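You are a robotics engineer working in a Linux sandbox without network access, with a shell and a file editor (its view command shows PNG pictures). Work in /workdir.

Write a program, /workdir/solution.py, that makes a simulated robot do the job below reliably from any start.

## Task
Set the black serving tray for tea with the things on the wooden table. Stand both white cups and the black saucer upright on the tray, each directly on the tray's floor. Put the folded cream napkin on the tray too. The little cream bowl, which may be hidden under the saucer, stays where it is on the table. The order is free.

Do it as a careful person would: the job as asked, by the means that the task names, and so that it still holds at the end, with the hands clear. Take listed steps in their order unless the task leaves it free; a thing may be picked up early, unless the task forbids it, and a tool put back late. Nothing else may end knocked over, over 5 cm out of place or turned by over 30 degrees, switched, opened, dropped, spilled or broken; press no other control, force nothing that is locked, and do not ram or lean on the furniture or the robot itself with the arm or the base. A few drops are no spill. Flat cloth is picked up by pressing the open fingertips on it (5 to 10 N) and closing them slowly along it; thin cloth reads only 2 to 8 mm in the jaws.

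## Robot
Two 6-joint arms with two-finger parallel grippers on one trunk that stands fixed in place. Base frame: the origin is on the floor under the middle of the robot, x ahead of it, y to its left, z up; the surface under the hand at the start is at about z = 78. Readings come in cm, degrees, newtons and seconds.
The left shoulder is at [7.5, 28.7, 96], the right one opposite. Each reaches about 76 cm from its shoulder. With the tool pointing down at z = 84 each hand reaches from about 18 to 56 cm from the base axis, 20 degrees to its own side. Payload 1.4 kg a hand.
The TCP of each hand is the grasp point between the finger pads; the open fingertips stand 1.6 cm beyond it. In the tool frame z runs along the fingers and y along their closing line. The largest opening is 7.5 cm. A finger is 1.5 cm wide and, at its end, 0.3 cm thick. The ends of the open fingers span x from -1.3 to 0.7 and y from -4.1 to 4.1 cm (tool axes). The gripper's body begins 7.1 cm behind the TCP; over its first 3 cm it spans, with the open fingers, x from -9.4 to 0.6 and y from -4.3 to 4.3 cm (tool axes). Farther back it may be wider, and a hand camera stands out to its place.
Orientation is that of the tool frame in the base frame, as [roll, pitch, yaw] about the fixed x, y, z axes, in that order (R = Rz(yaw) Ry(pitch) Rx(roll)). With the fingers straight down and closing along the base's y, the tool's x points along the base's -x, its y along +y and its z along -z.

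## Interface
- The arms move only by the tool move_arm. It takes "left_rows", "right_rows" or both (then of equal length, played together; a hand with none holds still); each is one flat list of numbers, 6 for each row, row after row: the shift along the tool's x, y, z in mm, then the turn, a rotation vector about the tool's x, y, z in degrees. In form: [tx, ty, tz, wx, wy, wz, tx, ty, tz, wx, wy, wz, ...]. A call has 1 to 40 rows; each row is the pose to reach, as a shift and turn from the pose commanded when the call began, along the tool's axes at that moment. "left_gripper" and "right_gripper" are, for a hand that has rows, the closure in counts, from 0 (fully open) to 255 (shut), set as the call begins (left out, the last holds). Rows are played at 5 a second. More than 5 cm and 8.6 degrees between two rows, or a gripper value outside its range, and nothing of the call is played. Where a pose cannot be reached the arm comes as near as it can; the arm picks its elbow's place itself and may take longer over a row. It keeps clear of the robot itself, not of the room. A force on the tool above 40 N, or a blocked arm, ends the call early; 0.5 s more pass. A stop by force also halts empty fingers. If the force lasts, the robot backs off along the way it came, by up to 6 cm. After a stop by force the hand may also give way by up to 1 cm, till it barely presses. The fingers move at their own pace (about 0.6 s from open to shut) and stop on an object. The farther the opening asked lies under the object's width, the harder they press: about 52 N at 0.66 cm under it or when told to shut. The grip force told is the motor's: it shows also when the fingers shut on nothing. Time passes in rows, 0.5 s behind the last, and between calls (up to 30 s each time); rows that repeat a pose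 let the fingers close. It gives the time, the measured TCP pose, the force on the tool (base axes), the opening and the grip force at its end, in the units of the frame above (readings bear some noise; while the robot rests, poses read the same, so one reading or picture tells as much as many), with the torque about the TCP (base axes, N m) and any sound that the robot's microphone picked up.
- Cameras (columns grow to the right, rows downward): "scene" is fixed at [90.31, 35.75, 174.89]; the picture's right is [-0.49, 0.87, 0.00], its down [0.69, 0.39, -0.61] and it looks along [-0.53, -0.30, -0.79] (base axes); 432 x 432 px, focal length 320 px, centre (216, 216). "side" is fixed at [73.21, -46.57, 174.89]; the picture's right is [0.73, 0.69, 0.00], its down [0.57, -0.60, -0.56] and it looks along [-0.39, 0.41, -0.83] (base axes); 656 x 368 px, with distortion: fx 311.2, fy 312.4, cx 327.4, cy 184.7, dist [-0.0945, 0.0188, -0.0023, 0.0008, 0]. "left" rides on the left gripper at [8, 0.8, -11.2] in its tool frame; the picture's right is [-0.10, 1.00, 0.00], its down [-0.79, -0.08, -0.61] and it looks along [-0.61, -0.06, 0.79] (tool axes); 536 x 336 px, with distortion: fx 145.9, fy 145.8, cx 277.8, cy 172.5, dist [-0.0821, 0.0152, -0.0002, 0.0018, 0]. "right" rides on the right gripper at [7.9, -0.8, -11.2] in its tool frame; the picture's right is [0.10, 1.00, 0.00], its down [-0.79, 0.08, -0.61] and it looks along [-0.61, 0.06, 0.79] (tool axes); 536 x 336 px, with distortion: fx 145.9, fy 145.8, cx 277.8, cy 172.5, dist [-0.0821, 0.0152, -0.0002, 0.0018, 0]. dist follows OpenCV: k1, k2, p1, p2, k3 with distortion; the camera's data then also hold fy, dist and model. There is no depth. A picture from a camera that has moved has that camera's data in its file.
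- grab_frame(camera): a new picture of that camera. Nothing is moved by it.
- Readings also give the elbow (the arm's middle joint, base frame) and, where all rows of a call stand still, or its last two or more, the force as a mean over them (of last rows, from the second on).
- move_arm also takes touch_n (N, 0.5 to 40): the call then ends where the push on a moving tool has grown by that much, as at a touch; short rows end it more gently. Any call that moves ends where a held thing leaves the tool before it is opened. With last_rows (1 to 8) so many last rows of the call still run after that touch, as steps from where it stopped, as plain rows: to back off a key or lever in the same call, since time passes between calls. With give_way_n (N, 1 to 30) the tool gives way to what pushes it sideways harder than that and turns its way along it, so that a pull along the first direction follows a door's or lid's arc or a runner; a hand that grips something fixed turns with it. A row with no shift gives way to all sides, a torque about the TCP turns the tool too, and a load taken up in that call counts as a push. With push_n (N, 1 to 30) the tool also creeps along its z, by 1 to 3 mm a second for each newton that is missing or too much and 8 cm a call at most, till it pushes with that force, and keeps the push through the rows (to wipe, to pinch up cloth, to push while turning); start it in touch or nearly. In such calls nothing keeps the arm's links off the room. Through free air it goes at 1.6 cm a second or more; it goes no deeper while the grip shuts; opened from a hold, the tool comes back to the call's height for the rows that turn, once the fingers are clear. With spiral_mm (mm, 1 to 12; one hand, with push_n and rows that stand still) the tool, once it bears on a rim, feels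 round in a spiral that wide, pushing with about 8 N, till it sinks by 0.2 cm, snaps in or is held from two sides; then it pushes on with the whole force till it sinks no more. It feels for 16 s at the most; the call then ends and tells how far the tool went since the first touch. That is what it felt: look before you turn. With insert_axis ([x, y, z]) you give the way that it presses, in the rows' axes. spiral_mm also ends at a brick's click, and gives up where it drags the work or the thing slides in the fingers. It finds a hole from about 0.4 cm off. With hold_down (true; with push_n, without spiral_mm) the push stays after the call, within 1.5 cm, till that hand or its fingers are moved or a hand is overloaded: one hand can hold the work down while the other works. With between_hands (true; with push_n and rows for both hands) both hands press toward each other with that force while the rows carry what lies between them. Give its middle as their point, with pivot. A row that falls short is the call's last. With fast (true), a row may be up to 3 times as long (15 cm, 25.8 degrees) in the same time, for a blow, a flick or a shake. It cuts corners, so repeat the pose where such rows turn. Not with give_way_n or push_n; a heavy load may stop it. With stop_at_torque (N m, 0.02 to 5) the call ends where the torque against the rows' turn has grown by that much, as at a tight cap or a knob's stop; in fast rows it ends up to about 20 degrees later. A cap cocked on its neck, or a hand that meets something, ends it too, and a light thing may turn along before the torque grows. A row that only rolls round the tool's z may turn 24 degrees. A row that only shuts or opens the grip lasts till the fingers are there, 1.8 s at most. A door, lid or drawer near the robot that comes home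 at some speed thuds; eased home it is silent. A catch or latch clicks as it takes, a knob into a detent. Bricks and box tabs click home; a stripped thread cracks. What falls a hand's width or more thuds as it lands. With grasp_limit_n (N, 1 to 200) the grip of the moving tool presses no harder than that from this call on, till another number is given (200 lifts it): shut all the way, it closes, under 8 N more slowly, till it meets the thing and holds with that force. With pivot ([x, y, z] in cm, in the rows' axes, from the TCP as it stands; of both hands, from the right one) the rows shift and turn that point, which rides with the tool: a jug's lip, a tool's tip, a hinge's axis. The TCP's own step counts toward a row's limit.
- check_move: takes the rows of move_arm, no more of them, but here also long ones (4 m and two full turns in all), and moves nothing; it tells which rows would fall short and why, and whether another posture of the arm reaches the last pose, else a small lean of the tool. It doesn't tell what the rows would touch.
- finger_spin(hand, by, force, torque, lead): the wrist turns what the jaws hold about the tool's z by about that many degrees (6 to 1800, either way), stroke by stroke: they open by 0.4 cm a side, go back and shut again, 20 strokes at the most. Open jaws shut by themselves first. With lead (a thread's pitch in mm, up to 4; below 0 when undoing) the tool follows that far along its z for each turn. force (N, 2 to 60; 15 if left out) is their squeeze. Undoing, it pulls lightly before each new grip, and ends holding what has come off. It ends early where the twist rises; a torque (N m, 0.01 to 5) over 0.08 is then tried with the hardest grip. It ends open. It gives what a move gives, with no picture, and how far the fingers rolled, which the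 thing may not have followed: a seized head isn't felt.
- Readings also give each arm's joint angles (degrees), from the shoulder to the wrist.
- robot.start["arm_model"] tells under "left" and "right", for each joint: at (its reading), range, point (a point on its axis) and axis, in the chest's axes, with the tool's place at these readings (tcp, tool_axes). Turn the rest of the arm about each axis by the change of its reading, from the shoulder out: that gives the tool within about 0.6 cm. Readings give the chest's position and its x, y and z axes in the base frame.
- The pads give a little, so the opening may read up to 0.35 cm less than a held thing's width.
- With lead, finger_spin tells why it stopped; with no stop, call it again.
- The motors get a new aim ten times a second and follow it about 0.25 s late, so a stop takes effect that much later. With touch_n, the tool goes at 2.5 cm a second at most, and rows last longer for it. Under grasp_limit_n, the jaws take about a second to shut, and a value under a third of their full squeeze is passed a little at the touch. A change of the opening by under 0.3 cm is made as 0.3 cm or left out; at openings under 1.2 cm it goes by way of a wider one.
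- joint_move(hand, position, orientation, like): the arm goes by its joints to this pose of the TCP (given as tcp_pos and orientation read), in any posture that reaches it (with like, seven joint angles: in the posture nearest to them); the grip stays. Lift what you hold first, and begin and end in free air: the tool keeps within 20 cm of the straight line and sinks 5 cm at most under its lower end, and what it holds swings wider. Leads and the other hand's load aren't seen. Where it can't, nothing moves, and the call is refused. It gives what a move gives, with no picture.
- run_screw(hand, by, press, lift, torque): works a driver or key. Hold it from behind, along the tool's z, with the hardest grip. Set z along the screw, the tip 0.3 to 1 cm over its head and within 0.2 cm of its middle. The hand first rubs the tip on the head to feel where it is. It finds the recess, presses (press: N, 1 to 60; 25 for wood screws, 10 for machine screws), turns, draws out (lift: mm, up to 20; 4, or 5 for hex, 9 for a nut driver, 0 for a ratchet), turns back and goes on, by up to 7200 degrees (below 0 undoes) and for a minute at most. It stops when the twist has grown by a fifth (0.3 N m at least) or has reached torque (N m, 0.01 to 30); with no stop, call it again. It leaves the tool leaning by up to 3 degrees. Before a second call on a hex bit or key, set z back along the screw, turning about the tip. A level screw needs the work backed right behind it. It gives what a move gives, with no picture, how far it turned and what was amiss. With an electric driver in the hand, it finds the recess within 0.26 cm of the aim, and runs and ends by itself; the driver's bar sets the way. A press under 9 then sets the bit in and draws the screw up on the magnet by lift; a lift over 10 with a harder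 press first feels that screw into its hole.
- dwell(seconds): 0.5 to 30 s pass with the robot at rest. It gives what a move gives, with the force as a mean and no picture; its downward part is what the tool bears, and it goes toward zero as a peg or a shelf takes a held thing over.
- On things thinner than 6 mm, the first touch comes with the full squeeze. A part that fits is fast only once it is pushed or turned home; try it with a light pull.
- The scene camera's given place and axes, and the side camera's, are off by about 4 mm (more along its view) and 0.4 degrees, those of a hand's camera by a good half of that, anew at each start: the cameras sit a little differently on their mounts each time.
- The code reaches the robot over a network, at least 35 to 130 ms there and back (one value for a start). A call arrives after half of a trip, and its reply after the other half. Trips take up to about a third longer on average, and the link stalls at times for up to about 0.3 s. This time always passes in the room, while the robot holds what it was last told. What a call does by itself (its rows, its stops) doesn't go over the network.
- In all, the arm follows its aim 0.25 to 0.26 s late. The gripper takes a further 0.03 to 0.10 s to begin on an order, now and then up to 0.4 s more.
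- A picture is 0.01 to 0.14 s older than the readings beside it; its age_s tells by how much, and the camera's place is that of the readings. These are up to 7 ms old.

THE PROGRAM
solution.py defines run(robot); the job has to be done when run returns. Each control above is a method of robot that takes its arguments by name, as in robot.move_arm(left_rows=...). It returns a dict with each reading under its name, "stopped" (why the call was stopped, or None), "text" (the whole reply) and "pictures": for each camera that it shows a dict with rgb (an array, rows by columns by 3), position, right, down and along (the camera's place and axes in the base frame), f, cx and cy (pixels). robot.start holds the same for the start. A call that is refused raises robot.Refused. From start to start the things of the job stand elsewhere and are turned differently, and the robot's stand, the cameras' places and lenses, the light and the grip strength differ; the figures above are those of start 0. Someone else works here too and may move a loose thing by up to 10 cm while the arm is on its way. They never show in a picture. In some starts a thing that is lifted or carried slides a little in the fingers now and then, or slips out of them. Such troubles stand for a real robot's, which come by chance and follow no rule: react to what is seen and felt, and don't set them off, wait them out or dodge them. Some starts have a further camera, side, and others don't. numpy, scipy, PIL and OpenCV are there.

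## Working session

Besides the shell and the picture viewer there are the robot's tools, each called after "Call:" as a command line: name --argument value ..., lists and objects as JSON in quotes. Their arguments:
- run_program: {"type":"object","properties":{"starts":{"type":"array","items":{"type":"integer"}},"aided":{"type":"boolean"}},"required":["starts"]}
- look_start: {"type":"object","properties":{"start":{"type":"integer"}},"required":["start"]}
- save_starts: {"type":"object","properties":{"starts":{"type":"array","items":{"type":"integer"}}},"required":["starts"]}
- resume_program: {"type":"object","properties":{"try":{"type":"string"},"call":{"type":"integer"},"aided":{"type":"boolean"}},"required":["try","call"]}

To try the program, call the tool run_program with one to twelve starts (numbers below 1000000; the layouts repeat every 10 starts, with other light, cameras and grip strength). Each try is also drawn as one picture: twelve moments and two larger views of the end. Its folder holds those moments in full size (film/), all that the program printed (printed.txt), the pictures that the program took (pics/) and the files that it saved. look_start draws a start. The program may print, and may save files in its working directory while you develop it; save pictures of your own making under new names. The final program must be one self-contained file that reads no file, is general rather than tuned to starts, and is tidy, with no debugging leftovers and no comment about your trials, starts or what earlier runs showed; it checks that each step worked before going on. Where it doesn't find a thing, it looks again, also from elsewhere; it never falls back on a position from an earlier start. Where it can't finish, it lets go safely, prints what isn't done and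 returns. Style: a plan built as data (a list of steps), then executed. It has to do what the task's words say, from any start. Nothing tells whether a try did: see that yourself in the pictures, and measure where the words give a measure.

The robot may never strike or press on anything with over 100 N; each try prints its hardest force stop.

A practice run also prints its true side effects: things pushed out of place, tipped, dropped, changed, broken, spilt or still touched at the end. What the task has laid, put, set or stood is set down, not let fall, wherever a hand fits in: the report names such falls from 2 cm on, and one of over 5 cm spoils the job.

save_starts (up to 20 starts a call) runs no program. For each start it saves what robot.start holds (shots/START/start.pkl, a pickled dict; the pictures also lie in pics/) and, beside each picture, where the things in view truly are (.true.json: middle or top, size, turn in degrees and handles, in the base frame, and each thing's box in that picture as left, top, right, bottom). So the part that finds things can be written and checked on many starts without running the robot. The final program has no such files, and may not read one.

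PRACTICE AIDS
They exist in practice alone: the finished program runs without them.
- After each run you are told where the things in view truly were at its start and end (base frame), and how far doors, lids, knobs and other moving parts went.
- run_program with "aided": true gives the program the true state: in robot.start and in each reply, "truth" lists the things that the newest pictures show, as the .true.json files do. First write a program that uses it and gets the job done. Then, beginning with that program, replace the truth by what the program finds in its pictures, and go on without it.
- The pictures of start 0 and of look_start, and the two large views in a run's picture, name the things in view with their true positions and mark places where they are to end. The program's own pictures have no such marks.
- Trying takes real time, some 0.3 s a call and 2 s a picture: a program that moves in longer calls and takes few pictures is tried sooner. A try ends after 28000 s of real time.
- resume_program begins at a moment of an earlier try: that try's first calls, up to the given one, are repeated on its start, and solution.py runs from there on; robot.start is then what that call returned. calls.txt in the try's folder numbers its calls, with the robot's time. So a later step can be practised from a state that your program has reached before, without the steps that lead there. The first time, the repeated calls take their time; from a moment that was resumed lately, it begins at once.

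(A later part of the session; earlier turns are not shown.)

```bash
cd /workdir; cat src/f_job.py
```

```text
# ---------------------------------------------------------------- the job

GRIP_FORCE = {"cup": 35, "saucer": 40}
WALL = {"cup": (0.3, 1.3), "saucer": (0.15, 1.2)}            # openings that tell of a held dish
LEAST_QUALITY = {"cup": 0.39, "saucer": 0.52}
DROOP = {"cup": 0.4, "saucer": 1.1}                          # how far a held dish may sag
MOST_SLIDE = 3.0                                             # how far a cup can slide and still be held
LOOKOUTS = [("right", -12), ("right", 25), ("left", -25), ("left", 5)]


class Job:
    def __init__(self, robot):
        self.robot = robot
        self.arms = {hand: Arm(robot, hand) for hand in HANDS}
        self.cameras = ["scene", "side"] if "side" in robot.start["pictures"] else ["scene"]
        self.scene = Scene()
        self.tried = []              # the (foot, hand, head) of each pick so far

    # ---- looking

    def fixed_views(self):
        in_the_way = [part for arm in self.arms.values() for part in arm.parts()]
        return [View(self.robot.grab_frame(camera=name)["pictures"][name], in_the_way) for name in self.cameras]

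    def survey(self):
        """Reads the scene with the arms out of the way; looks from the hands too if something is missing."""
        for arm in self.arms.values():
            arm.park()
        scene = read_scene(self.fixed_views(), self.scene)
        if scene.missing():
            views = []
            for hand, azimuth in LOOKOUTS:
                arm = self.arms[hand]
                arm.travel(YAW_AXIS[hand] + 36 * heading(azimuth) + 12 * UP, tool_frame(azimuth, 32))
                views.append(arm.look_level(trust=0.1)[0])
                arm.park()
            scene = read_scene(self.fixed_views() + views, self.scene)
        self.scene = scene

    def borne_out(self, thing):
        """How often a new survey has found a thing at the place that a hand had doubted."""
        return sum(length(other.foot - thing.foot) < 1.5 for other in self.scene.doubted)

    def tolerance(self, thing):
        """How far from its place a hand may see a thing."""
        return 6.0 if self.borne_out(thing) else 3.0

    def doubt(self, thing, words=None):
        self.scene.doubted.append(copy(thing))
        return Trouble(words or f"the hand does not see the {thing.kind} where it was")

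    def find_again(self, view, dish, guess, span, freedom=1.0):
        found = fit_dish(view, guess, span, freedom)
        if (found.quality < LEAST_QUALITY[dish.kind] * 0.88 ** self.borne_out(dish) or found.seen < 0.35
                or length((found.thing.foot - dish.foot)[:2]) > self.tolerance(dish)):
            raise self.doubt(dish)
        return found.thing

    def check_napkin(self, arm):
        """Looks from the hand whether the napkin still lies there.

        Returns how far from its place the hand sees it, and the hand's error in lean."""
        napkin = self.scene.napkin
        view, error = arm.look_level()
        found = fit_outline(view, fit_outline(view, napkin).thing)
        shift = found.thing.foot - napkin.foot
        if found.quality > 0.5 and length(shift) < self.tolerance(napkin):
            return shift, error
        again = best_of([sight(self.fixed_views(), napkin, self.scene.offsets[:len(self.cameras)])], 0.5)
        if length(again.thing.foot - napkin.foot) > 1.5 if again else not self.borne_out(napkin):
            raise self.doubt(napkin)
        return np.zeros(3), error

    def follow_tray(self, views, held):
        """Looks whether the tray has been moved, and moves what is on it along in the scene."""
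        scene = self.scene
        found = find_tray([view.without(held) for view in views], scene.tray, scene.offsets[:len(views)])
        if found is None:
            return False
        tray = replace(found.thing, yaw=scene.tray.yaw + wrap(found.thing.yaw - scene.tray.yaw, 180))
        if length(tray.foot - scene.tray.foot) < 1.8 and abs(tray.yaw - scene.tray.yaw) < 5:
            return False
        for thing in self.on_tray():
            thing.foot = tray.to_base(scene.tray.to_own(thing.foot))
            thing.yaw += tray.yaw - scene.tray.yaw
        scene.tray = tray
        return True

    # ---- what is done

    def on_tray(self):
        return [thing for thing in self.scene.to_set() if self.scene.depth_on_tray(thing.foot) > 0]

    def stands_well(self, thing):
        """Whether a thing is upright on the tray's floor, clear of its walls and of the other things."""
        scene = self.scene
        if thing is None or thing.leans or scene.depth_on_tray(thing.foot) <= 0:
            return False
        others = [t for t in self.on_tray() if t is not thing and thing.kind == "cup"]
        spots = [spot_of(scene, t) for t in others + [thing]]
        return gaps(spots, len(others)).min() > -0.7

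    def saucer_done(self):
        return self.stands_well(self.scene.saucer)

    def napkin_done(self):
        return self.stands_well(self.scene.napkin)

    def cups_done(self, count):
        return sum(self.stands_well(cup) for cup in self.scene.cups) >= count

    def layout(self, thing):
        """The place for a thing, the places left for those that come after it, and the least gap."""
        others = [t for t in self.scene.to_set() if t is not thing]
        places, gap = arrange(self.scene, [t for t in others if self.stands_well(t)],
                              [thing] + [t for t in others if not self.stands_well(t)])
        return places[0], places[1:], gap

    def crowding(self):
        """The thing on the tray, if any, that has to move to leave room for the rest."""
        things = self.scene.to_set()
        staying, moving = [t for t in things if self.stands_well(t)], [t for t in things if not self.stands_well(t)]
        gap = self.layout(moving[0])[2] if staying and moving else 0
        if gap > -0.3:
            return None
        better, thing = max(((self.layout(t)[2], t) for t in staying), key=itemgetter(0))
        return thing if better > gap + 0.7 else None

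    def make_room(self):
        thing = self.crowding()
        if thing.kind == "cup":
            self.set_dish([thing])
        else:
            self.slide(thing, self.layout(thing)[0].foot - thing.foot)

    def slide(self, thing, shift):
        """Draws the napkin or the saucer along under the shut fingertips."""
        try:
            hand, tip, frame = plan_slide(self.scene, thing, shift)
        except NoWay:
            shift = shift / 2
            hand, tip, frame = plan_slide(self.scene, thing, shift)
        arm = self.arms[hand]
        tcp = tip - frame @ FINGERTIPS
        arm.travel(overhead(hand, tcp, frame, tcp[2] + 8), frame, opening=0)
        above = self.check_napkin(arm)[0] + 1.5 * UP if thing.kind == "napkin" else 2.5 * UP
        arm.move(tcp + above, frame, step=1.0)
        arm.touch_down()
        thing.foot = thing.foot + shift
        arm.move(arm.tcp + shift, step=0.5)
        arm.move(overhead(hand, arm.tcp, frame, arm.tcp[2] + 4), frame, step=0.7)

    # ---- cups and saucer

    def set_saucer(self):
        scene, saucer = self.scene, self.scene.saucer
        if saucer is None:
            raise NoWay("the saucer is not to be seen")
        if scene.can_slide(saucer):
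            self.slide(saucer, self.layout(saucer)[0].foot - saucer.foot)
            return
        shift = plan_freeing(scene) if lies_low(saucer) else np.zeros(3)
        if shift.any():
            self.slide(saucer, shift)
        else:
            self.set_dish([saucer])

    def set_cup(self):
        waiting = [cup for cup in self.scene.cups if not self.stands_well(cup)]
        self.set_dish(sorted(waiting, key=lambda cup: (self.borne_out(cup), self.scene.depth_on_tray(cup.foot) < 0)))

    def fresh_picks(self, dish):
        """The ways to pick a dish up, with those made worse that have failed on it where it stands."""
        failed = [(hand, head) for foot, hand, head in self.tried if length(foot - dish.foot) < 2]
        return [(hand, grasp, value - sum(np.exp(-(wrap(HEADS - head) / 30) ** 2) for h, head in failed if h == hand))
                for hand, grasp, value in picks(self.scene, dish)]

    def set_dish(self, dishes):
        """Brings the first of these dishes that can be brought."""
        obstacle = NoWay("a cup is not to be seen")
        for dish in dishes:
            place, to_come, _ = self.layout(dish)
            try:
                plan = plan_transfer(self.scene, dish, place.foot, to_come, self.fresh_picks(dish))
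            except NoWay as trouble:
                obstacle = trouble
                continue
            arm = self.arms[plan.hand]
            self.tried.append((dish.foot, plan.hand, plan.pick_head))
            grasp = self.pick_dish(arm, dish, plan.grasp, plan.pick_head)
            try:
                return self.bring_dish(arm, dish, replace(plan, grasp=grasp), place.foot)
            except Trouble:          # the next survey looks for it under the hand
                dish.foot = np.r_[(arm.tcp - arm.frame @ grasp.frame.T @ grasp.offset)[:2], TABLE_Z]
                raise
        raise obstacle

    def pick_dish(self, arm, dish, grasp, head):
        """Takes a dish where the hand's own camera sees it; returns the grasp as it came out."""
        opening = pick_opening(dish)
        tcp, frame = grasp.pose(dish.foot, head, dish.lean)
        arm.travel(overhead(arm.hand, tcp + grasp.way_out(head, dish.lean), frame, tcp[2] + 8), frame, opening)
        view = arm.look()
        error = plumb_error(view)
        upright = UPRIGHT if error is None else error.T
        guess = replace(dish, lean=upright @ dish.lean)
        found = self.find_again(view, dish, guess, self.tolerance(dish) + 0.5, 1.6 if dish.leans else 1.0)
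        if dish.kind == "cup" and not dish.leans:
            find_handle(dish, [view], [found])
            if abs(wrap(dish.yaw - guess.yaw)) > 25:
                raise self.doubt(dish, "the cup's handle is not where it seemed to be")
        freedom = 1.0 if dish.kind == "cup" else 0.2     # from low down, a saucer's height and lean can't be told
        for _ in range(4):
            before, frame = grasp.pose(found.foot, head, found.lean)
            arm.move(before + grasp.way_out(head, found.lean), frame)
            found = self.find_again(arm.look(), dish, found, 1.4, freedom)
            tcp, frame = grasp.pose(found.foot, head, found.lean)
            if length(tcp - before) < (0.9 if dish.kind == "cup" else 1.6):
                break
        else:
            raise Trouble(f"the {dish.kind} does not keep still")
        tcp = before + (0.6 if dish.kind == "cup" else 0.3) * (tcp - before)
        if dish.kind == "cup":       # the two cups differ in size, which one camera takes for height
            tcp[2] -= (found.foot[2] - dish.foot[2]) / 2
        tcp[2] += 0.4 * lies_low(dish)
        if dish.kind == "saucer":
            self.scene.handled = dish
        arm.move(tcp, frame, step=0.8, within=0.6)
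        arm.grip(0, rows=8, force=GRIP_FORCE[dish.kind])
        try:
            self.check_hold(arm, dish.kind)
        except Trouble:
            arm.grip(opening, rows=6)
            arm.move(arm.tcp + grasp.way_out(head, found.lean), step=0.7)
            raise
        spin = turn("z", head)
        if dish.leans:               # the carrying turns it upright
            dish.foot, dish.lean = np.r_[(arm.tcp - spin @ grasp.offset)[:2], TABLE_Z], UPRIGHT
            arm.move(arm.tcp + 2.5 * UP, step=0.8)
            return replace(grasp, frame=spin.T @ upright @ spin @ grasp.frame)
        dish.foot = np.r_[found.foot[:2], dish.foot[2]]
        offset = np.r_[grasp.offset[:2], arm.tcp[2] - dish.foot[2]]
        return replace(grasp, frame=spin.T @ frame, offset=offset)

    def bring_dish(self, arm, dish, plan, foot):
        grasp, origin = plan.grasp, dish.foot
        tcp, frame = grasp.pose(origin, plan.pick_head)
        load = SHAPES[dish.kind] + origin
        if dish.kind == "cup":
            load = np.r_[load, dish.to_base(HANDLE - 0.5 * UP)]
        load, tcp = (load - DROOP[dish.kind] * UP - tcp) @ frame, arm.tcp
        for _ in range(3):
            goal = grasp.pose(foot, plan.place_head)
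            path = carry_path(arm.hand, (tcp, frame), goal, load, self.scene.solids(dish))
            arm.move(*path[0], step=0.8, within=0.6)
            self.check_hold(arm, dish.kind)
            if dish.kind == "cup":
                path, grasp, load = self.allow_for_sliding(arm, dish, path, grasp, load)
            arm.follow(path[1:] + path[-1:])
            self.check_hold(arm, dish.kind)
            tcp, frame = path[-1]
            views = self.fixed_views()
            if foot is origin or not self.follow_tray(views, arm.tcp + load @ arm.frame.T):
                break
            try:
                place, to_come, _ = self.layout(dish)
                held = [(arm.hand, grasp, np.where(HEADS == plan.pick_head, 0, NO_WAY))]
                foot, plan = place.foot, plan_transfer(self.scene, dish, place.foot, to_come, held)
            except NoWay:
                foot, plan = origin, replace(plan, place_head=plan.pick_head)
        held = arm.tcp - grasp.pose(0, plan.place_head)[0]
        error = 0 if foot is origin else held_error(views, self.scene.offsets, dish.kind, held)
        self.release_dish(arm, grasp, foot - error, plan.place_head)
        dish.foot = foot

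    def allow_for_sliding(self, arm, cup, path, grasp, load):
        """Carries a cup up to the first thing that it has to clear, and lifts it by as much as it has slid.

        Returns the rest of the path, the grasp and the load as they are now."""
        sunk = np.array([tcp + load @ frame.T - MOST_SLIDE * UP for tcp, frame in path[1:]])
        stop = np.argmax(np.r_[clearance(sunk, self.scene.solids(cup)) < 0.8, True])
        if stop:
            arm.follow(path[1:stop + 1] + [path[stop]])
        lean = arm.frame @ grasp.frame.T
        foot = arm.tcp - lean @ grasp.offset
        found = fit_dish(arm.look(), Thing("cup", foot - UP, lean=lean), 1.4, 1.6)
        slid = min(foot[2] - found.thing.foot[2], MOST_SLIDE)
        if slid < 0.4 or found.quality < LEAST_QUALITY["cup"]:
            return path[stop:], grasp, load
        path = [(overhead(arm.hand, tcp, frame, tcp[2] + slid, 0), frame) for tcp, frame in path[stop:]]
        arm.move(*path[0], step=0.8)
        return path, replace(grasp, offset=grasp.offset + slid * UP), load - slid * UP @ grasp.frame

    @staticmethod
    def check_hold(arm, kind):
        least, most = WALL[kind]
        if not least < arm.reading("width") < most:
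            raise Trouble(f"the {kind} is not in the fingers")

    @staticmethod
    def release_dish(arm, grasp, foot, head):
        tcp, frame = grasp.pose(foot, head)
        slant = frame[:, 2] * (1, 1, 0)                  # a slanted hand creeps forward as it presses
        arm.move(tcp + 2.0 * UP - 1.1 * length(slant) * slant, frame, step=0.8, within=0.45)
        arm.touch_down()
        arm.grip(RELEASE_OPENING[grasp.kind], rows=6)
        arm.move(arm.tcp + grasp.way_out(head), frame, step=0.7)

    # ---- the napkin

    def set_napkin(self):
        scene, napkin = self.scene, self.scene.napkin
        if napkin is None:
            raise NoWay("the napkin is not to be seen")
        if scene.can_slide(napkin):
            self.slide(napkin, self.layout(napkin)[0].foot - napkin.foot)
            return
        arm = self.arms[napkin_hand(scene)]
        shift = plan_drag(scene, arm.hand)
        if shift.any():
            self.slide(napkin, shift)
            return
        place = self.layout(napkin)[0]
        if lay_merit(scene, arm.hand, place.foot[None], place.yaw)[0][0] < NO_WAY / 2:
            raise NoWay("the hand can't reach a free place for the napkin")
        self.pinch_napkin(arm)
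        self.lay_napkin(arm, place)

    def pinch_napkin(self, arm):
        _, tips, frames = pinch_merit(self.scene, arm.hand, self.scene.napkin, np.zeros((1, 3)))
        wanted = frame = frames[0]
        tcp = pinching(tips[0], wanted)
        arm.travel(overhead(arm.hand, tcp, frame, tcp[2] + 8), frame, opening=7.5)
        shift, error = self.check_napkin(arm)
        tcp, errors = tcp + shift, [error]
        for height in (2.5, 0):
            known = [error for error in errors if error is not None]
            frame = known[-1].T @ wanted if known else wanted
            arm.move(overhead(arm.hand, tcp, frame, tcp[2] + height, -3), frame, step=0.8)
            if height:
                errors.append(arm.look_level()[1])
        arm.press_until(7.0, tries=7)
        for opening in (6.0, 4.5, 3.0, 1.5):
            arm.grip(opening, rows=2)
            arm.press_until(5.0, tries=2)
        arm.grip(0, rows=6)
        arm.press(-6)
        if arm.reading("width") < 0.15:
            raise Trouble("the fingers caught no cloth")
        tail = heading(np.degrees(np.arctan2(wanted[1, 1], wanted[0, 1])))
        arm.move(overhead(arm.hand, tcp + 3 * tail, wanted, tcp[2] + 7, 12), wanted, step=0.7)
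        arm.move(overhead(arm.hand, tcp + 8 * tail, wanted, TABLE_Z + NAPKIN_HANG + 4.5, 12), wanted, step=1.0)
        if arm.reading("width") < 0.1:
            raise Trouble("the napkin slipped out")

    def lay_napkin(self, arm, place):
        for _ in range(3):
            way = heading(place.yaw)
            tilt, more = lay_merit(self.scene, arm.hand, place.foot[None], place.yaw)[1][0]
            wanted, hanging = tool_frame(place.yaw + 90, tilt), tool_frame(place.yaw + 90, tilt + more)
            tcp = pinching(place.foot + (NAPKIN[0] - PINCH_FROM_END - 1.0) * way, wanted)
            arm.swing(overhead(arm.hand, tcp - 14.5 * way, hanging, TABLE_Z + NAPKIN_HANG + 4.5, 0), hanging)
            if not self.follow_tray(self.fixed_views(), arm.tcp + lathe([(6, 0), (6, -NAPKIN_HANG)], 8)):
                break
            place = self.layout(self.scene.napkin)[0]
        error = arm.look_level()[1]
        frame = wanted if error is None else error.T @ wanted
        poses, last = [], (arm.tcp, arm.frame)
        for back, height in ((14, 14), (9, 8.5), (4, 4), (0, 1.4), (0, 0.5)):
            poses += steps_between(last, (tcp - back * way + height * UP, frame @ turn("y", -more * back / 14)), 0.9)
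            last = poses[-1]
        arm.follow(poses + [last] * 2)
        for opening in (1.5, 3.0, 4.5, 6.0, 7.5):        # opening under pressure smooths the pinch out
            arm.press_until(3.0, tries=2)
            arm.grip(opening, rows=3)
        arm.press(-4)
        arm.move(overhead(arm.hand, arm.tcp, frame, arm.tcp[2] + 5), frame, step=0.7)
        self.scene.napkin = place

    def let_go(self):
        """Sets down whatever a hand still holds, opens it, and draws it out from under the saucer."""
        for arm in self.arms.values():
            if arm.reading("width") > 1.4:
                continue
            with suppress(Trouble, self.robot.Refused):
                if arm.reading("width") > 0.1:
                    arm.touch_down(rows=30)
            with suppress(Trouble, self.robot.Refused):
                arm.grip(2.4)
                if abs(arm.frame[2, 1]) > 0.6:
                    arm.move(arm.tcp - 4.5 * arm.frame[:, 2], step=0.7)


@dataclass
class Step:
    words: str
    act: object
    done: object
    tries: int


PLAN = [
    Step("make room on the tray", Job.make_room, lambda job: job.crowding() is None, tries=3),
    Step("stand the saucer on the tray", Job.set_saucer, Job.saucer_done, tries=8),
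    Step("lay the napkin on the tray", Job.set_napkin, Job.napkin_done, tries=10),
    Step("stand the first cup on the tray", Job.set_cup, lambda job: job.cups_done(1), tries=7),
    Step("stand the second cup on the tray", Job.set_cup, lambda job: job.cups_done(2), tries=7),
]


def run(robot):
    job = Job(robot)
    tries_left = {step.words: step.tries for step in PLAN}
    put_off = dict.fromkeys(tries_left, 0)
    undone = PLAN
    for _ in range(sum(tries_left.values()) + 1):
        step = None
        try:
            job.survey()
            undone = [step for step in PLAN if not (job.scene.tray and step.done(job))]
            step = min((s for s in undone if tries_left[s.words]), key=lambda s: put_off[s.words], default=None)
            if step is None:
                break
            tries_left[step.words] -= 1
            if job.scene.tray is None:
                raise NoWay("the tray is not to be seen")
            step.act(job)
        except (Trouble, robot.Refused, ValueError) as trouble:
            print(f"Trying to {step.words if step else 'look at the table'}: {trouble}.")
            if isinstance(trouble, NoWay):
                put_off[step.words] += 1
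            job.let_go()
    for step in undone:
        print(f"Not done: {step.words}.")
    if not undone:
        print("The tray is set.")
```

```bash
cd /workdir; cat src/a_geom.py src/e_arm.py src/z_debug.py
```

```text
"""Sets the serving tray for tea: saucer, napkin and both cups.

Lengths are in cm, angles in degrees, forces in N; places are in the base frame.
"""
from contextlib import suppress
from copy import copy
from dataclasses import dataclass, field, replace
from itertools import product
from operator import itemgetter

import cv2
import numpy as np
from scipy.ndimage import label, map_coordinates
from scipy.spatial.transform import Rotation
from scipy.special import logsumexp

UP = np.array([0.0, 0.0, 1.0])
UPRIGHT = np.eye(3)
TABLE_Z = 78.0
FLOOR_Z = TABLE_Z + 0.3              # the tray's floor


class Trouble(Exception):
    """A step did not go as planned."""


class NoWay(Trouble):
    """A step can't be planned as things stand; another one may clear the way."""


# ---------------------------------------------------------------- geometry

def heading(angle):
    """Level unit vectors at these angles from the base's x."""
    a = np.radians(angle)
    return np.stack([np.cos(a), np.sin(a), np.zeros_like(a)], -1)


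def turn(axis, angle):
    """Rotation matrices about the axis "x", "y" or "z"."""
    a = np.radians(angle)
    vectors = np.multiply.outer(a, np.eye(3)["xyz".index(axis)])
    return Rotation.from_rotvec(vectors.reshape(-1, 3)).as_matrix().reshape(np.shape(a) + (3, 3))


def tipped(angles):
    """The rotation that tips the upright toward x and y by these two angles."""
    return Rotation.from_rotvec(np.radians(np.cross(UP, np.r_[angles, 0]))).as_matrix()


def tool_frame(head, tilt=0.0, roll=0.0):
    """Fingers pointing down, leant by tilt toward head, then rolled about themselves."""
    return turn("z", head) @ turn("y", -np.asarray(tilt)) @ np.diag([-1.0, 1.0, -1.0]) @ turn("z", roll)


def wrap(angle, period=360.0):
    return (angle + period / 2) % period - period / 2


def length(v):
    return np.linalg.norm(v, axis=-1)


def grid(*axes):
    """All combinations of the given values, one to a row."""
    return np.stack(np.meshgrid(*axes, indexing="ij"), -1).reshape(-1, len(axes)).astype(float)


def climb(score, start, spread, rounds=12, batch=240):
    """Maximises a batched score near start by the cross-entropy method."""
    rng = np.random.default_rng(0)
    best = mean = np.array(start, float)
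    root = np.diag(np.array(spread, float))
    for _ in range(rounds):
        tries = mean + rng.standard_normal((batch, len(mean))) @ root
        tries[0] = best
        values = score(tries)
        order = np.argsort(-values)[:batch // 8]
        best, value = tries[order[0]], values[order[0]]
        steps = tries[order] - mean
        root = np.linalg.cholesky(0.7 * steps.T @ steps / len(steps) + 0.3 * root.T @ root
                                  + 1e-9 * np.eye(len(mean))).T
        mean = tries[order].mean(0)
    return best, value


def box_depth(points, half):
    """How deep points (in a box's own axes) lie inside it; below 0 outside."""
    over = np.abs(points[..., :2]) - half
    return -length(np.maximum(over, 0)) - np.minimum(over.max(-1), 0)


def lathe(profile, count=36):
    """Points on the surface made by spinning (radius, height) pairs about z."""
    ring = heading(np.arange(count) * 360 / count)
    return np.concatenate([r * ring + z * UP for r, z in profile])


def mirrored(corners):
    """A quarter's corners, mirrored into all four quarters."""
    return np.concatenate([np.array(corners, float) * (sx, sy, 1) for sx in (1, -1) for sy in (1, -1)])


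# ---------------------------------------------------------------- the things

PROFILES = {                         # outer (radius, height), from foot to rim
    "cup": [(2.2, 0.0), (2.9, 0.8), (3.65, 2.0), (4.2, 3.5), (4.5, 5.0), (4.62, 6.6)],
    "saucer": [(4.2, 0.0), (7.5, 2.1), (7.5, 2.3)],
    "bowl": [(2.5, 0.0), (3.7, 1.5), (4.25, 3.0)],
}
RADIUS = {kind: profile[-1][0] for kind, profile in PROFILES.items()}
HEIGHT = {kind: profile[-1][1] for kind, profile in PROFILES.items()}
HANDLE = np.array([[5.6, 0, 5.6], [6.4, 0, 5.5], [7.0, 0, 4.9], [7.0, 0, 4.0], [6.3, 0, 3.1]])
TRAY_FLOOR = np.array([16.8, 13.3])  # half sizes
TRAY_OUTER = np.array([21.6, 15.15])
TRAY_HEIGHT = 2.3
NAPKIN = np.array([9.8, 5.4])
SHAPES = {kind: lathe(profile) for kind, profile in PROFILES.items()}
SHAPES["tray"] = mirrored([(21.6, 9.3, 2.1), (18.2, 14.4, 2.2), (17.0, 15.15, 2.2), (17.6, 14.2, 0)])
TRAY_CREASES = [mirrored([(17.5, 13.6, 1.0)]), mirrored([(18.6, 14.6, 2.1)]), SHAPES["tray"]]
SHAPES["napkin"] = mirrored([(*NAPKIN, 0.3)])


@dataclass
class Thing:
    kind: str
    foot: np.ndarray                 # the middle of its underside
    yaw: float = 0.0                 # long axis of tray or napkin, handle of a cup
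    half: np.ndarray = field(default_factory=NAPKIN.copy)   # the napkin's half sizes as it lies
    lean: np.ndarray = field(default_factory=UPRIGHT.copy)  # the rotation by which a dish is tipped
    clues: object = 0.0              # for each direction, what speaks for a cup's handle being there

    @property
    def leans(self):
        return self.lean[2, 2] < 0.999

    def to_base(self, points):
        return points @ (self.lean @ turn("z", self.yaw)).T + self.foot

    def to_own(self, points):
        return (points - self.foot) @ self.lean @ turn("z", self.yaw)


def lies_low(dish):
    """Whether it is the saucer, and no longer on the bowl."""
    return dish.kind == "saucer" and (dish.leans or dish.foot[2] < TABLE_Z + HEIGHT["bowl"] - 0.3)


# ---------------------------------------------------------------- moving

JOINT_LAG = np.array([0.2, 0.65, 0.5, 0.25, 0.2, 0.2])       # degrees by which friction holds a joint back
JOINT_STIFFNESS = np.array([80, 80, 80, 10, 10, 10.0])       # N m per radian
TRAVEL_Z = 92.0


def steps_between(start, goal, step):
    """Poses along the straight line from start to goal, the goal included."""
    (tcp0, frame0), (tcp1, frame1) = start, goal
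    spin = Rotation.from_matrix(frame0.T @ frame1).as_rotvec()
    count = int(max(length(tcp1 - tcp0) / step, np.degrees(length(spin)) / 4.5)) + 1
    return [(tcp0 + share * (tcp1 - tcp0), frame0 @ Rotation.from_rotvec(share * spin).as_matrix())
            for share in np.arange(1, count + 1) / count]


class Arm:
    """One arm, moved with an allowance for the friction in its joints."""

    def __init__(self, robot, hand):
        self.robot, self.hand, self.reply = robot, hand, robot.start
        self.drag = np.zeros(6)      # the way each joint went last, -1..1

    def reading(self, name):
        return np.array(self.reply[f"{self.hand}_{name}"])

    @property
    def tcp(self):
        return self.reading("tcp_pos")

    @property
    def frame(self):
        return Rotation.from_euler("xyz", self.reading("orientation"), degrees=True).as_matrix()

    @property
    def joints(self):
        return joints_for(self.hand, self.tcp, self.frame)

    def parts(self):
        return arm_parts(self.hand, self.tcp, self.frame, self.reading("width"))

    def send(self, rows, opening=None, **options):
        options[f"{self.hand}_rows"] = [float(v) for v in np.ravel(rows)]
        if opening is not None:
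            options[f"{self.hand}_gripper"] = int(round(255 * (1 - opening / 7.5)))
        self.reply = self.robot.move_arm(**options)
        if self.reply["stopped"]:
            raise Trouble(f"the {self.hand} arm stopped: {self.reply['stopped']}")

    def rows(self, commanded, aims):
        """The rows that lead from the commanded joint angles through the aims."""
        bones0, frame0 = skeleton(self.hand, commanded)
        return [np.r_[10 * (bones[-1] - bones0[-1]) @ frame0, Rotation.from_matrix(frame0.T @ frame).as_rotvec(degrees=True)]
                for bones, frame in (skeleton(self.hand, aim) for aim in aims)]

    def follow(self, poses, opening=None):
        for first in range(0, len(poses), 40):
            joints, aims = self.joints, []
            commanded = joints + JOINT_LAG * self.drag
            for pose in poses[first:first + 40]:
                joints, before = joints_for(self.hand, *pose), joints
                self.drag = np.clip(self.drag + (joints - before) / 0.5, -1, 1)
                aims.append(joints + JOINT_LAG * self.drag)
            self.send(self.rows(commanded, aims), opening)
        if length(self.tcp - poses[-1][0]) > 4:
            raise Trouble(f"the {self.hand} arm fell short")

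    def move(self, tcp, frame=None, step=2.0, opening=None, within=None):
        """Goes in a straight line; with within, once more if it ends farther off than that."""
        goal = (tcp, self.frame if frame is None else frame)
        self.follow(steps_between((self.tcp, self.frame), goal, step) + [goal], opening)
        if within and length(self.tcp - tcp) > within:
            self.follow([goal] * 2)

    def rise(self, z, step=2.0):
        if self.tcp[2] < z - 1:
            self.move(overhead(self.hand, self.tcp, self.frame, z), step=step)

    def swing(self, tcp, frame, opening=None):
        """Goes by the joints, never dipping below the line between the two heights."""
        start, goal = self.joints, joints_for(self.hand, tcp, frame)
        poses, last = [], (self.tcp, self.frame)
        for share in np.linspace(0, 1, int(np.abs(goal - start).max() / 3.5) + 2)[1:]:
            bones, turned = skeleton(self.hand, start + share * (goal - start))
            place = overhead(self.hand, bones[-1], turned, self.tcp[2] + share * (tcp[2] - self.tcp[2]), 0)
            poses += steps_between(last, (place, turned), 3.0)
            last = poses[-1]
        self.follow(poses, opening)

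    def travel(self, tcp, frame, opening=None):
        """Goes to a pose by way of a height that clears everything on the table."""
        self.rise(TRAVEL_Z)
        self.swing(overhead(self.hand, tcp, frame, TRAVEL_Z), frame, opening)
        if length(self.tcp - tcp) > 1:
            self.move(tcp, frame)

    def park(self):
        azimuth = 50 if self.hand == "left" else -50
        tcp = YAW_AXIS[self.hand] + 21 * heading(azimuth) + 2 * UP
        if length(self.tcp - tcp) > 3:
            self.travel(tcp, tool_frame(azimuth, 8))

    def grip(self, opening, rows=4, force=200):
        self.send(np.zeros((rows, 6)), opening, grasp_limit_n=force)

    def touch_down(self, rows=12):
        """Sinks straight down until the hand, or what it holds, bears on something."""
        self.send(np.zeros((rows, 6)), push_n=3, insert_axis=[float(v) for v in -UP @ self.frame])

    def press(self, force):
        """Presses down by so much more, without the soft arm sliding the tips sideways."""
        joints = self.joints
        lever = [(skeleton(self.hand, joints + d)[0][-1, 2] - self.tcp[2]) / np.radians(0.1) / 100 for d in 0.1 * np.eye(6)]
        change = np.degrees(-force * np.array(lever) / JOINT_STIFFNESS)
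        self.send(self.rows(joints, [joints + min(k / 3, 1) * change for k in range(1, 7)]))

    def press_until(self, force, tries):
        for _ in range(tries):
            if self.reading("force")[2] >= force:
                break
            self.press(2.5)

    def look(self, trust=1.0):
        picture = self.robot.grab_frame(camera=self.hand)["pictures"][self.hand]
        return View(picture, self.parts()[-5:-1], trust)

    def look_level(self, trust=1.0):
        """A view whose camera is set right by the plumb line, and the turn that this took."""
        view = self.look(trust)
        error = plumb_error(view)
        if error is not None:
            view.axes, view.place = error @ view.axes, self.tcp + error @ (view.place - self.tcp)
        return view, error


# ======== development hooks
import pickle as _pk, inspect as _in, time as _tm
np.set_printoptions(precision=1, suppress=True, linewidth=170)
import builtins as _bi
_DBG = open('dbg.txt', 'w')
def print(*a, **k):
    _bi.print(*a, **k, file=_DBG, flush=True)
    if isinstance(a[0], str) and a[0].startswith(('Trying', 'Not done', 'The tray')): _bi.print(_S['n'], *a)
_LOG = []; _S = {'n': 0, 'truth': {}}
def _who():
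    return '<'.join([f.function for f in _in.stack()[2:9] if f.function not in ('send', 'follow', '_run', 'run', 'w', '<listcomp>') and not f.function.startswith('_')][:2])
def _true(name):
    t = _S['truth'].get(name)
    if not t or 'centre' not in t: return None
    if name == 'napkin': return np.r_[np.mean(t['corners'], 0)[:2], t['top_z'], t['lies_open'] * 100]
    p = np.array(t['centre'], float)
    if 'cup' in name: p = p - 1.35 * heading(t['yaw'])
    if t['tilt'] == 0: p[2] = t['foot_top_z'][0]
    else: p[2] -= t['size'][2] / 2
    return np.r_[p, t['yaw'], t['tilt']]
class _Spy:
    def __init__(s, robot): s.r = robot; s.start = robot.start; s.Refused = robot.Refused; s.note(robot.start, True)
    def note(s, r, quiet=False):
        old = {n: _true(n) for n in ('saucer', 'large cup', 'small cup', 'napkin', 'serving tray', 'tasting bowl')}
        for t in r.get('truth') or []: _S['truth'][t['name']] = t
        out = ''
        for n in ('saucer', 'large cup', 'small cup', 'napkin', 'serving tray', 'tasting bowl'):
            a, b = old.get(n), _true(n)
            if b is not None and a is not None and (np.abs(a - b)[:3].max() > 0.25 or abs(a[-1] - b[-1]) > 1.5): out += f' [{n} {b}]'
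        return out
    def move_arm(s, **k):
        r = s.r.move_arm(**k); _S['n'] += 1; h = 'left' if 'left_rows' in k else 'right'
        extra = [l[:110] for l in r['text'].split('\n') if 'reach' in l or 'sound' in l or 'stop' in l]
        print(_S['n'], h[0], _who(), 't%.0f' % r['time'], np.array(r[h + '_tcp_pos']), 'el%.0f' % r[h + '_joint angles'][3], 'Fz', r[h + '_force'][2], 'w', r[h + '_width'], s.note(r), *extra)
        _LOG.append(('move', _S['n'], {k: v for k, v in r.items() if k != 'text'})); return r
    def grab_frame(s, **k):
        r = s.r.grab_frame(**k); _S['n'] += 1; o = s.note(r)
        if o: print(_S['n'], 'pic', o)
        _LOG.append(('pic', _S['n'], k['camera'], r['pictures'][k['camera']], dict(_S['truth']), _who())); return r
    def __getattr__(s, n): return getattr(s.r, n)
def _err(th):
    names = {'cup': ['large cup', 'small cup'], 'tray': ['serving tray'], 'bowl': ['tasting bowl']}.get(th.kind, [th.kind])
    ts = [t for t in map(_true, names) if t is not None]
    if not ts: return ''
    t = min(ts, key=lambda t: length(t[:2] - th.foot[:2]))
    return 'e%s' % (th.foot - t[:3])[:2 if th.kind == 'napkin' else 3] + (' y%.0f' % wrap(th.yaw - t[3], 360 if th.kind == 'cup' else 180) if th.kind in ('cup', 'tray') else '')
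def _wrap(name, after):
    f = globals()[name]
    def w(*a, **k):
        r = f(*a, **k); after(r, *a); return r
    globals()[name] = w
_wrap('read_scene', lambda r, *a: print(_S['n'], 'SCENE', *['%s%s %s' % (t.kind, t.foot, _err(t)) + (' h%s y%.0f' % (t.half, t.yaw) if t.kind == 'napkin' else '') + (' LEANS %s' % np.degrees(np.arcsin(t.lean[:2, 2])) if t.leans else '') for t in (r.tray, r.saucer, r.napkin, r.bowl, *r.cups) if t], sep=' | '))
def _fd(r, v, g, span, *a):
    print('   ', _S['n'], 'DISH', r.thing.foot, _err(r.thing), Rotation.from_matrix(r.thing.lean).as_rotvec(degrees=True)[:2], 'q%.2f s%.2f' % (r.quality, r.seen)); _LOG.append(('dish', _S['n'], g.kind, g.foot.copy(), r.thing.foot.copy()))
_wrap('fit_dish', _fd)
_wrap('plumb_error', lambda r, *a: print('   ', _S['n'], 'PLUMB', None if r is None else Rotation.from_matrix(r).as_rotvec(degrees=True)[:2]))
_wrap('arrange', lambda r, *a: print('    ARRANGE', *['%s%s' % (t.kind, t.foot[:2]) + ('y%.0f' % t.yaw if t.kind == 'napkin' else '') for t in r[0]], 'gap %.1f' % r[1]))
_wrap('plan_transfer', lambda r, *a: print('    TRANSFER', r.hand, 'tilt %.0f' % np.degrees(np.arccos(-r.grasp.frame[2, 2])), r.grasp.offset, r.pick_head, r.place_head))
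_wrap('plan_drag', lambda r, *a: print('    DRAG', r))
_wrap('carry_path', lambda r, *a: print('    CARRY top %.1f' % (max(p[0][2] for p in r) - a[2][0][2])))
_wrap('held_error', lambda r, v, o, k, f: print('    HELD', r, 'true', _err(Thing(k, f))))
_cn = Job.check_napkin
def _check(s, arm):
    r = _cn(s, arm); print('    NAPKIN shift', r[0], _err(replace(s.scene.napkin, foot=s.scene.napkin.foot + r[0]))); return r
Job.check_napkin = _check
_rd = Job.release_dish
def _release(arm, grasp, foot, head):
    _LOG.append(('hover', _S['n'], grasp.kind, foot.copy(), head, grasp.offset.copy())); print('    PLACE', foot); _rd(arm, grasp, foot, head)
Job.release_dish = staticmethod(_release)
_run = run
def run(robot):
    try: _run(_Spy(robot))
    finally: _pk.dump(_LOG, open('log.pkl', 'wb'))
DROPS = {'cup': 0, 'saucer': 0}; SKIP = ()
_follow = Arm.follow; _bring = Job.bring_dish
def _bring2(s, arm, dish, plan, foot):
    _S['carry'] = (s, dish, plan); _S.setdefault('rng', np.random.default_rng(int(abs(s.scene.tray.foot[0]) * 1e4)))
    return _bring(s, arm, dish, plan, foot)
def _follow2(s, poses, opening=None):
    if _in.stack()[1].function == 'bring_dish' and DROPS.get(_S['carry'][1].kind):
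        job, dish, plan = _S['carry']; rng = _S['rng']
        own = -plan.grasp.frame.T @ plan.grasp.offset
        depth = np.array([job.scene.depth_on_tray(p + f @ own) for p, f in poses])
        want = rng.uniform(-3.0, 2.0) if dish.kind == 'cup' else rng.uniform(-6, 4)
        i = int(np.abs(depth - want).argmin())
        if dish.kind == 'saucer' and rng.random() < 0.35:
            i = int(rng.integers(1, 4)); want = depth[i]
        if abs(depth[i] - want) < 1.5 and i > 0:
            DROPS[dish.kind] -= 1
            _follow(s, poses[:i + 1]); _follow(s, poses[i:i + 1] * 2, 1.4 if dish.kind == 'cup' else 3.0); s.grip(0, rows=1)
            raise Trouble(f'LET GO at depth {depth[i]:.1f}')
    return _follow(s, poses, opening)
Job.bring_dish = _bring2; Arm.follow = _follow2
PLAN[:] = [p for i, p in enumerate(PLAN) if i not in SKIP]
_wrap('plan_freeing', lambda r, *a: print('    FREE', r))
_wrap('plan_slide', lambda r, s, t, sh: print('    SLIDE', t.kind, r[0], r[1], sh))
NO_SIDE = False
_init = Job.__init__
def _init2(s, robot):
    _init(s, robot)
    s.cameras = ['scene'] if NO_SIDE else ['scene', 'side']
Job.__init__ = _init2
_wrap('stray_corners', lambda r, *a: r and print('    CORNERS', np.array(r)))
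FRESH_TIPPED = False
_cl = cup_as_it_lies
def cup_as_it_lies(views, offsets, cup, before):
    return _cl(views, offsets, cup, replace(before, tray=True) if FRESH_TIPPED and before.tray is None else before)
_as = Job.allow_for_sliding
def _allow(s, arm, cup, path, grasp, load):
    r = _as(s, arm, cup, path, grasp, load)
    t = min((_true(n) for n in ('large cup', 'small cup') if _true(n) is not None), key=lambda t: length(t[:2] - arm.tcp[:2]), default=None)
    print('    SLID %.1f' % (r[1].offset[2] - grasp.offset[2]), 'nominal %.1f' % grasp.offset[2], 'true hang', None if t is None else '%.1f foot %.1f depth %.1f' % (arm.tcp[2] - t[2], t[2], box_depth(s.scene.tray.to_own(t[:3]), TRAY_OUTER)), 'left', len(r[0]), 'of', len(path))
    _LOG.append(('slid', _S['n'], grasp.frame, grasp.offset)); return r
Job.allow_for_sliding = _allow
```

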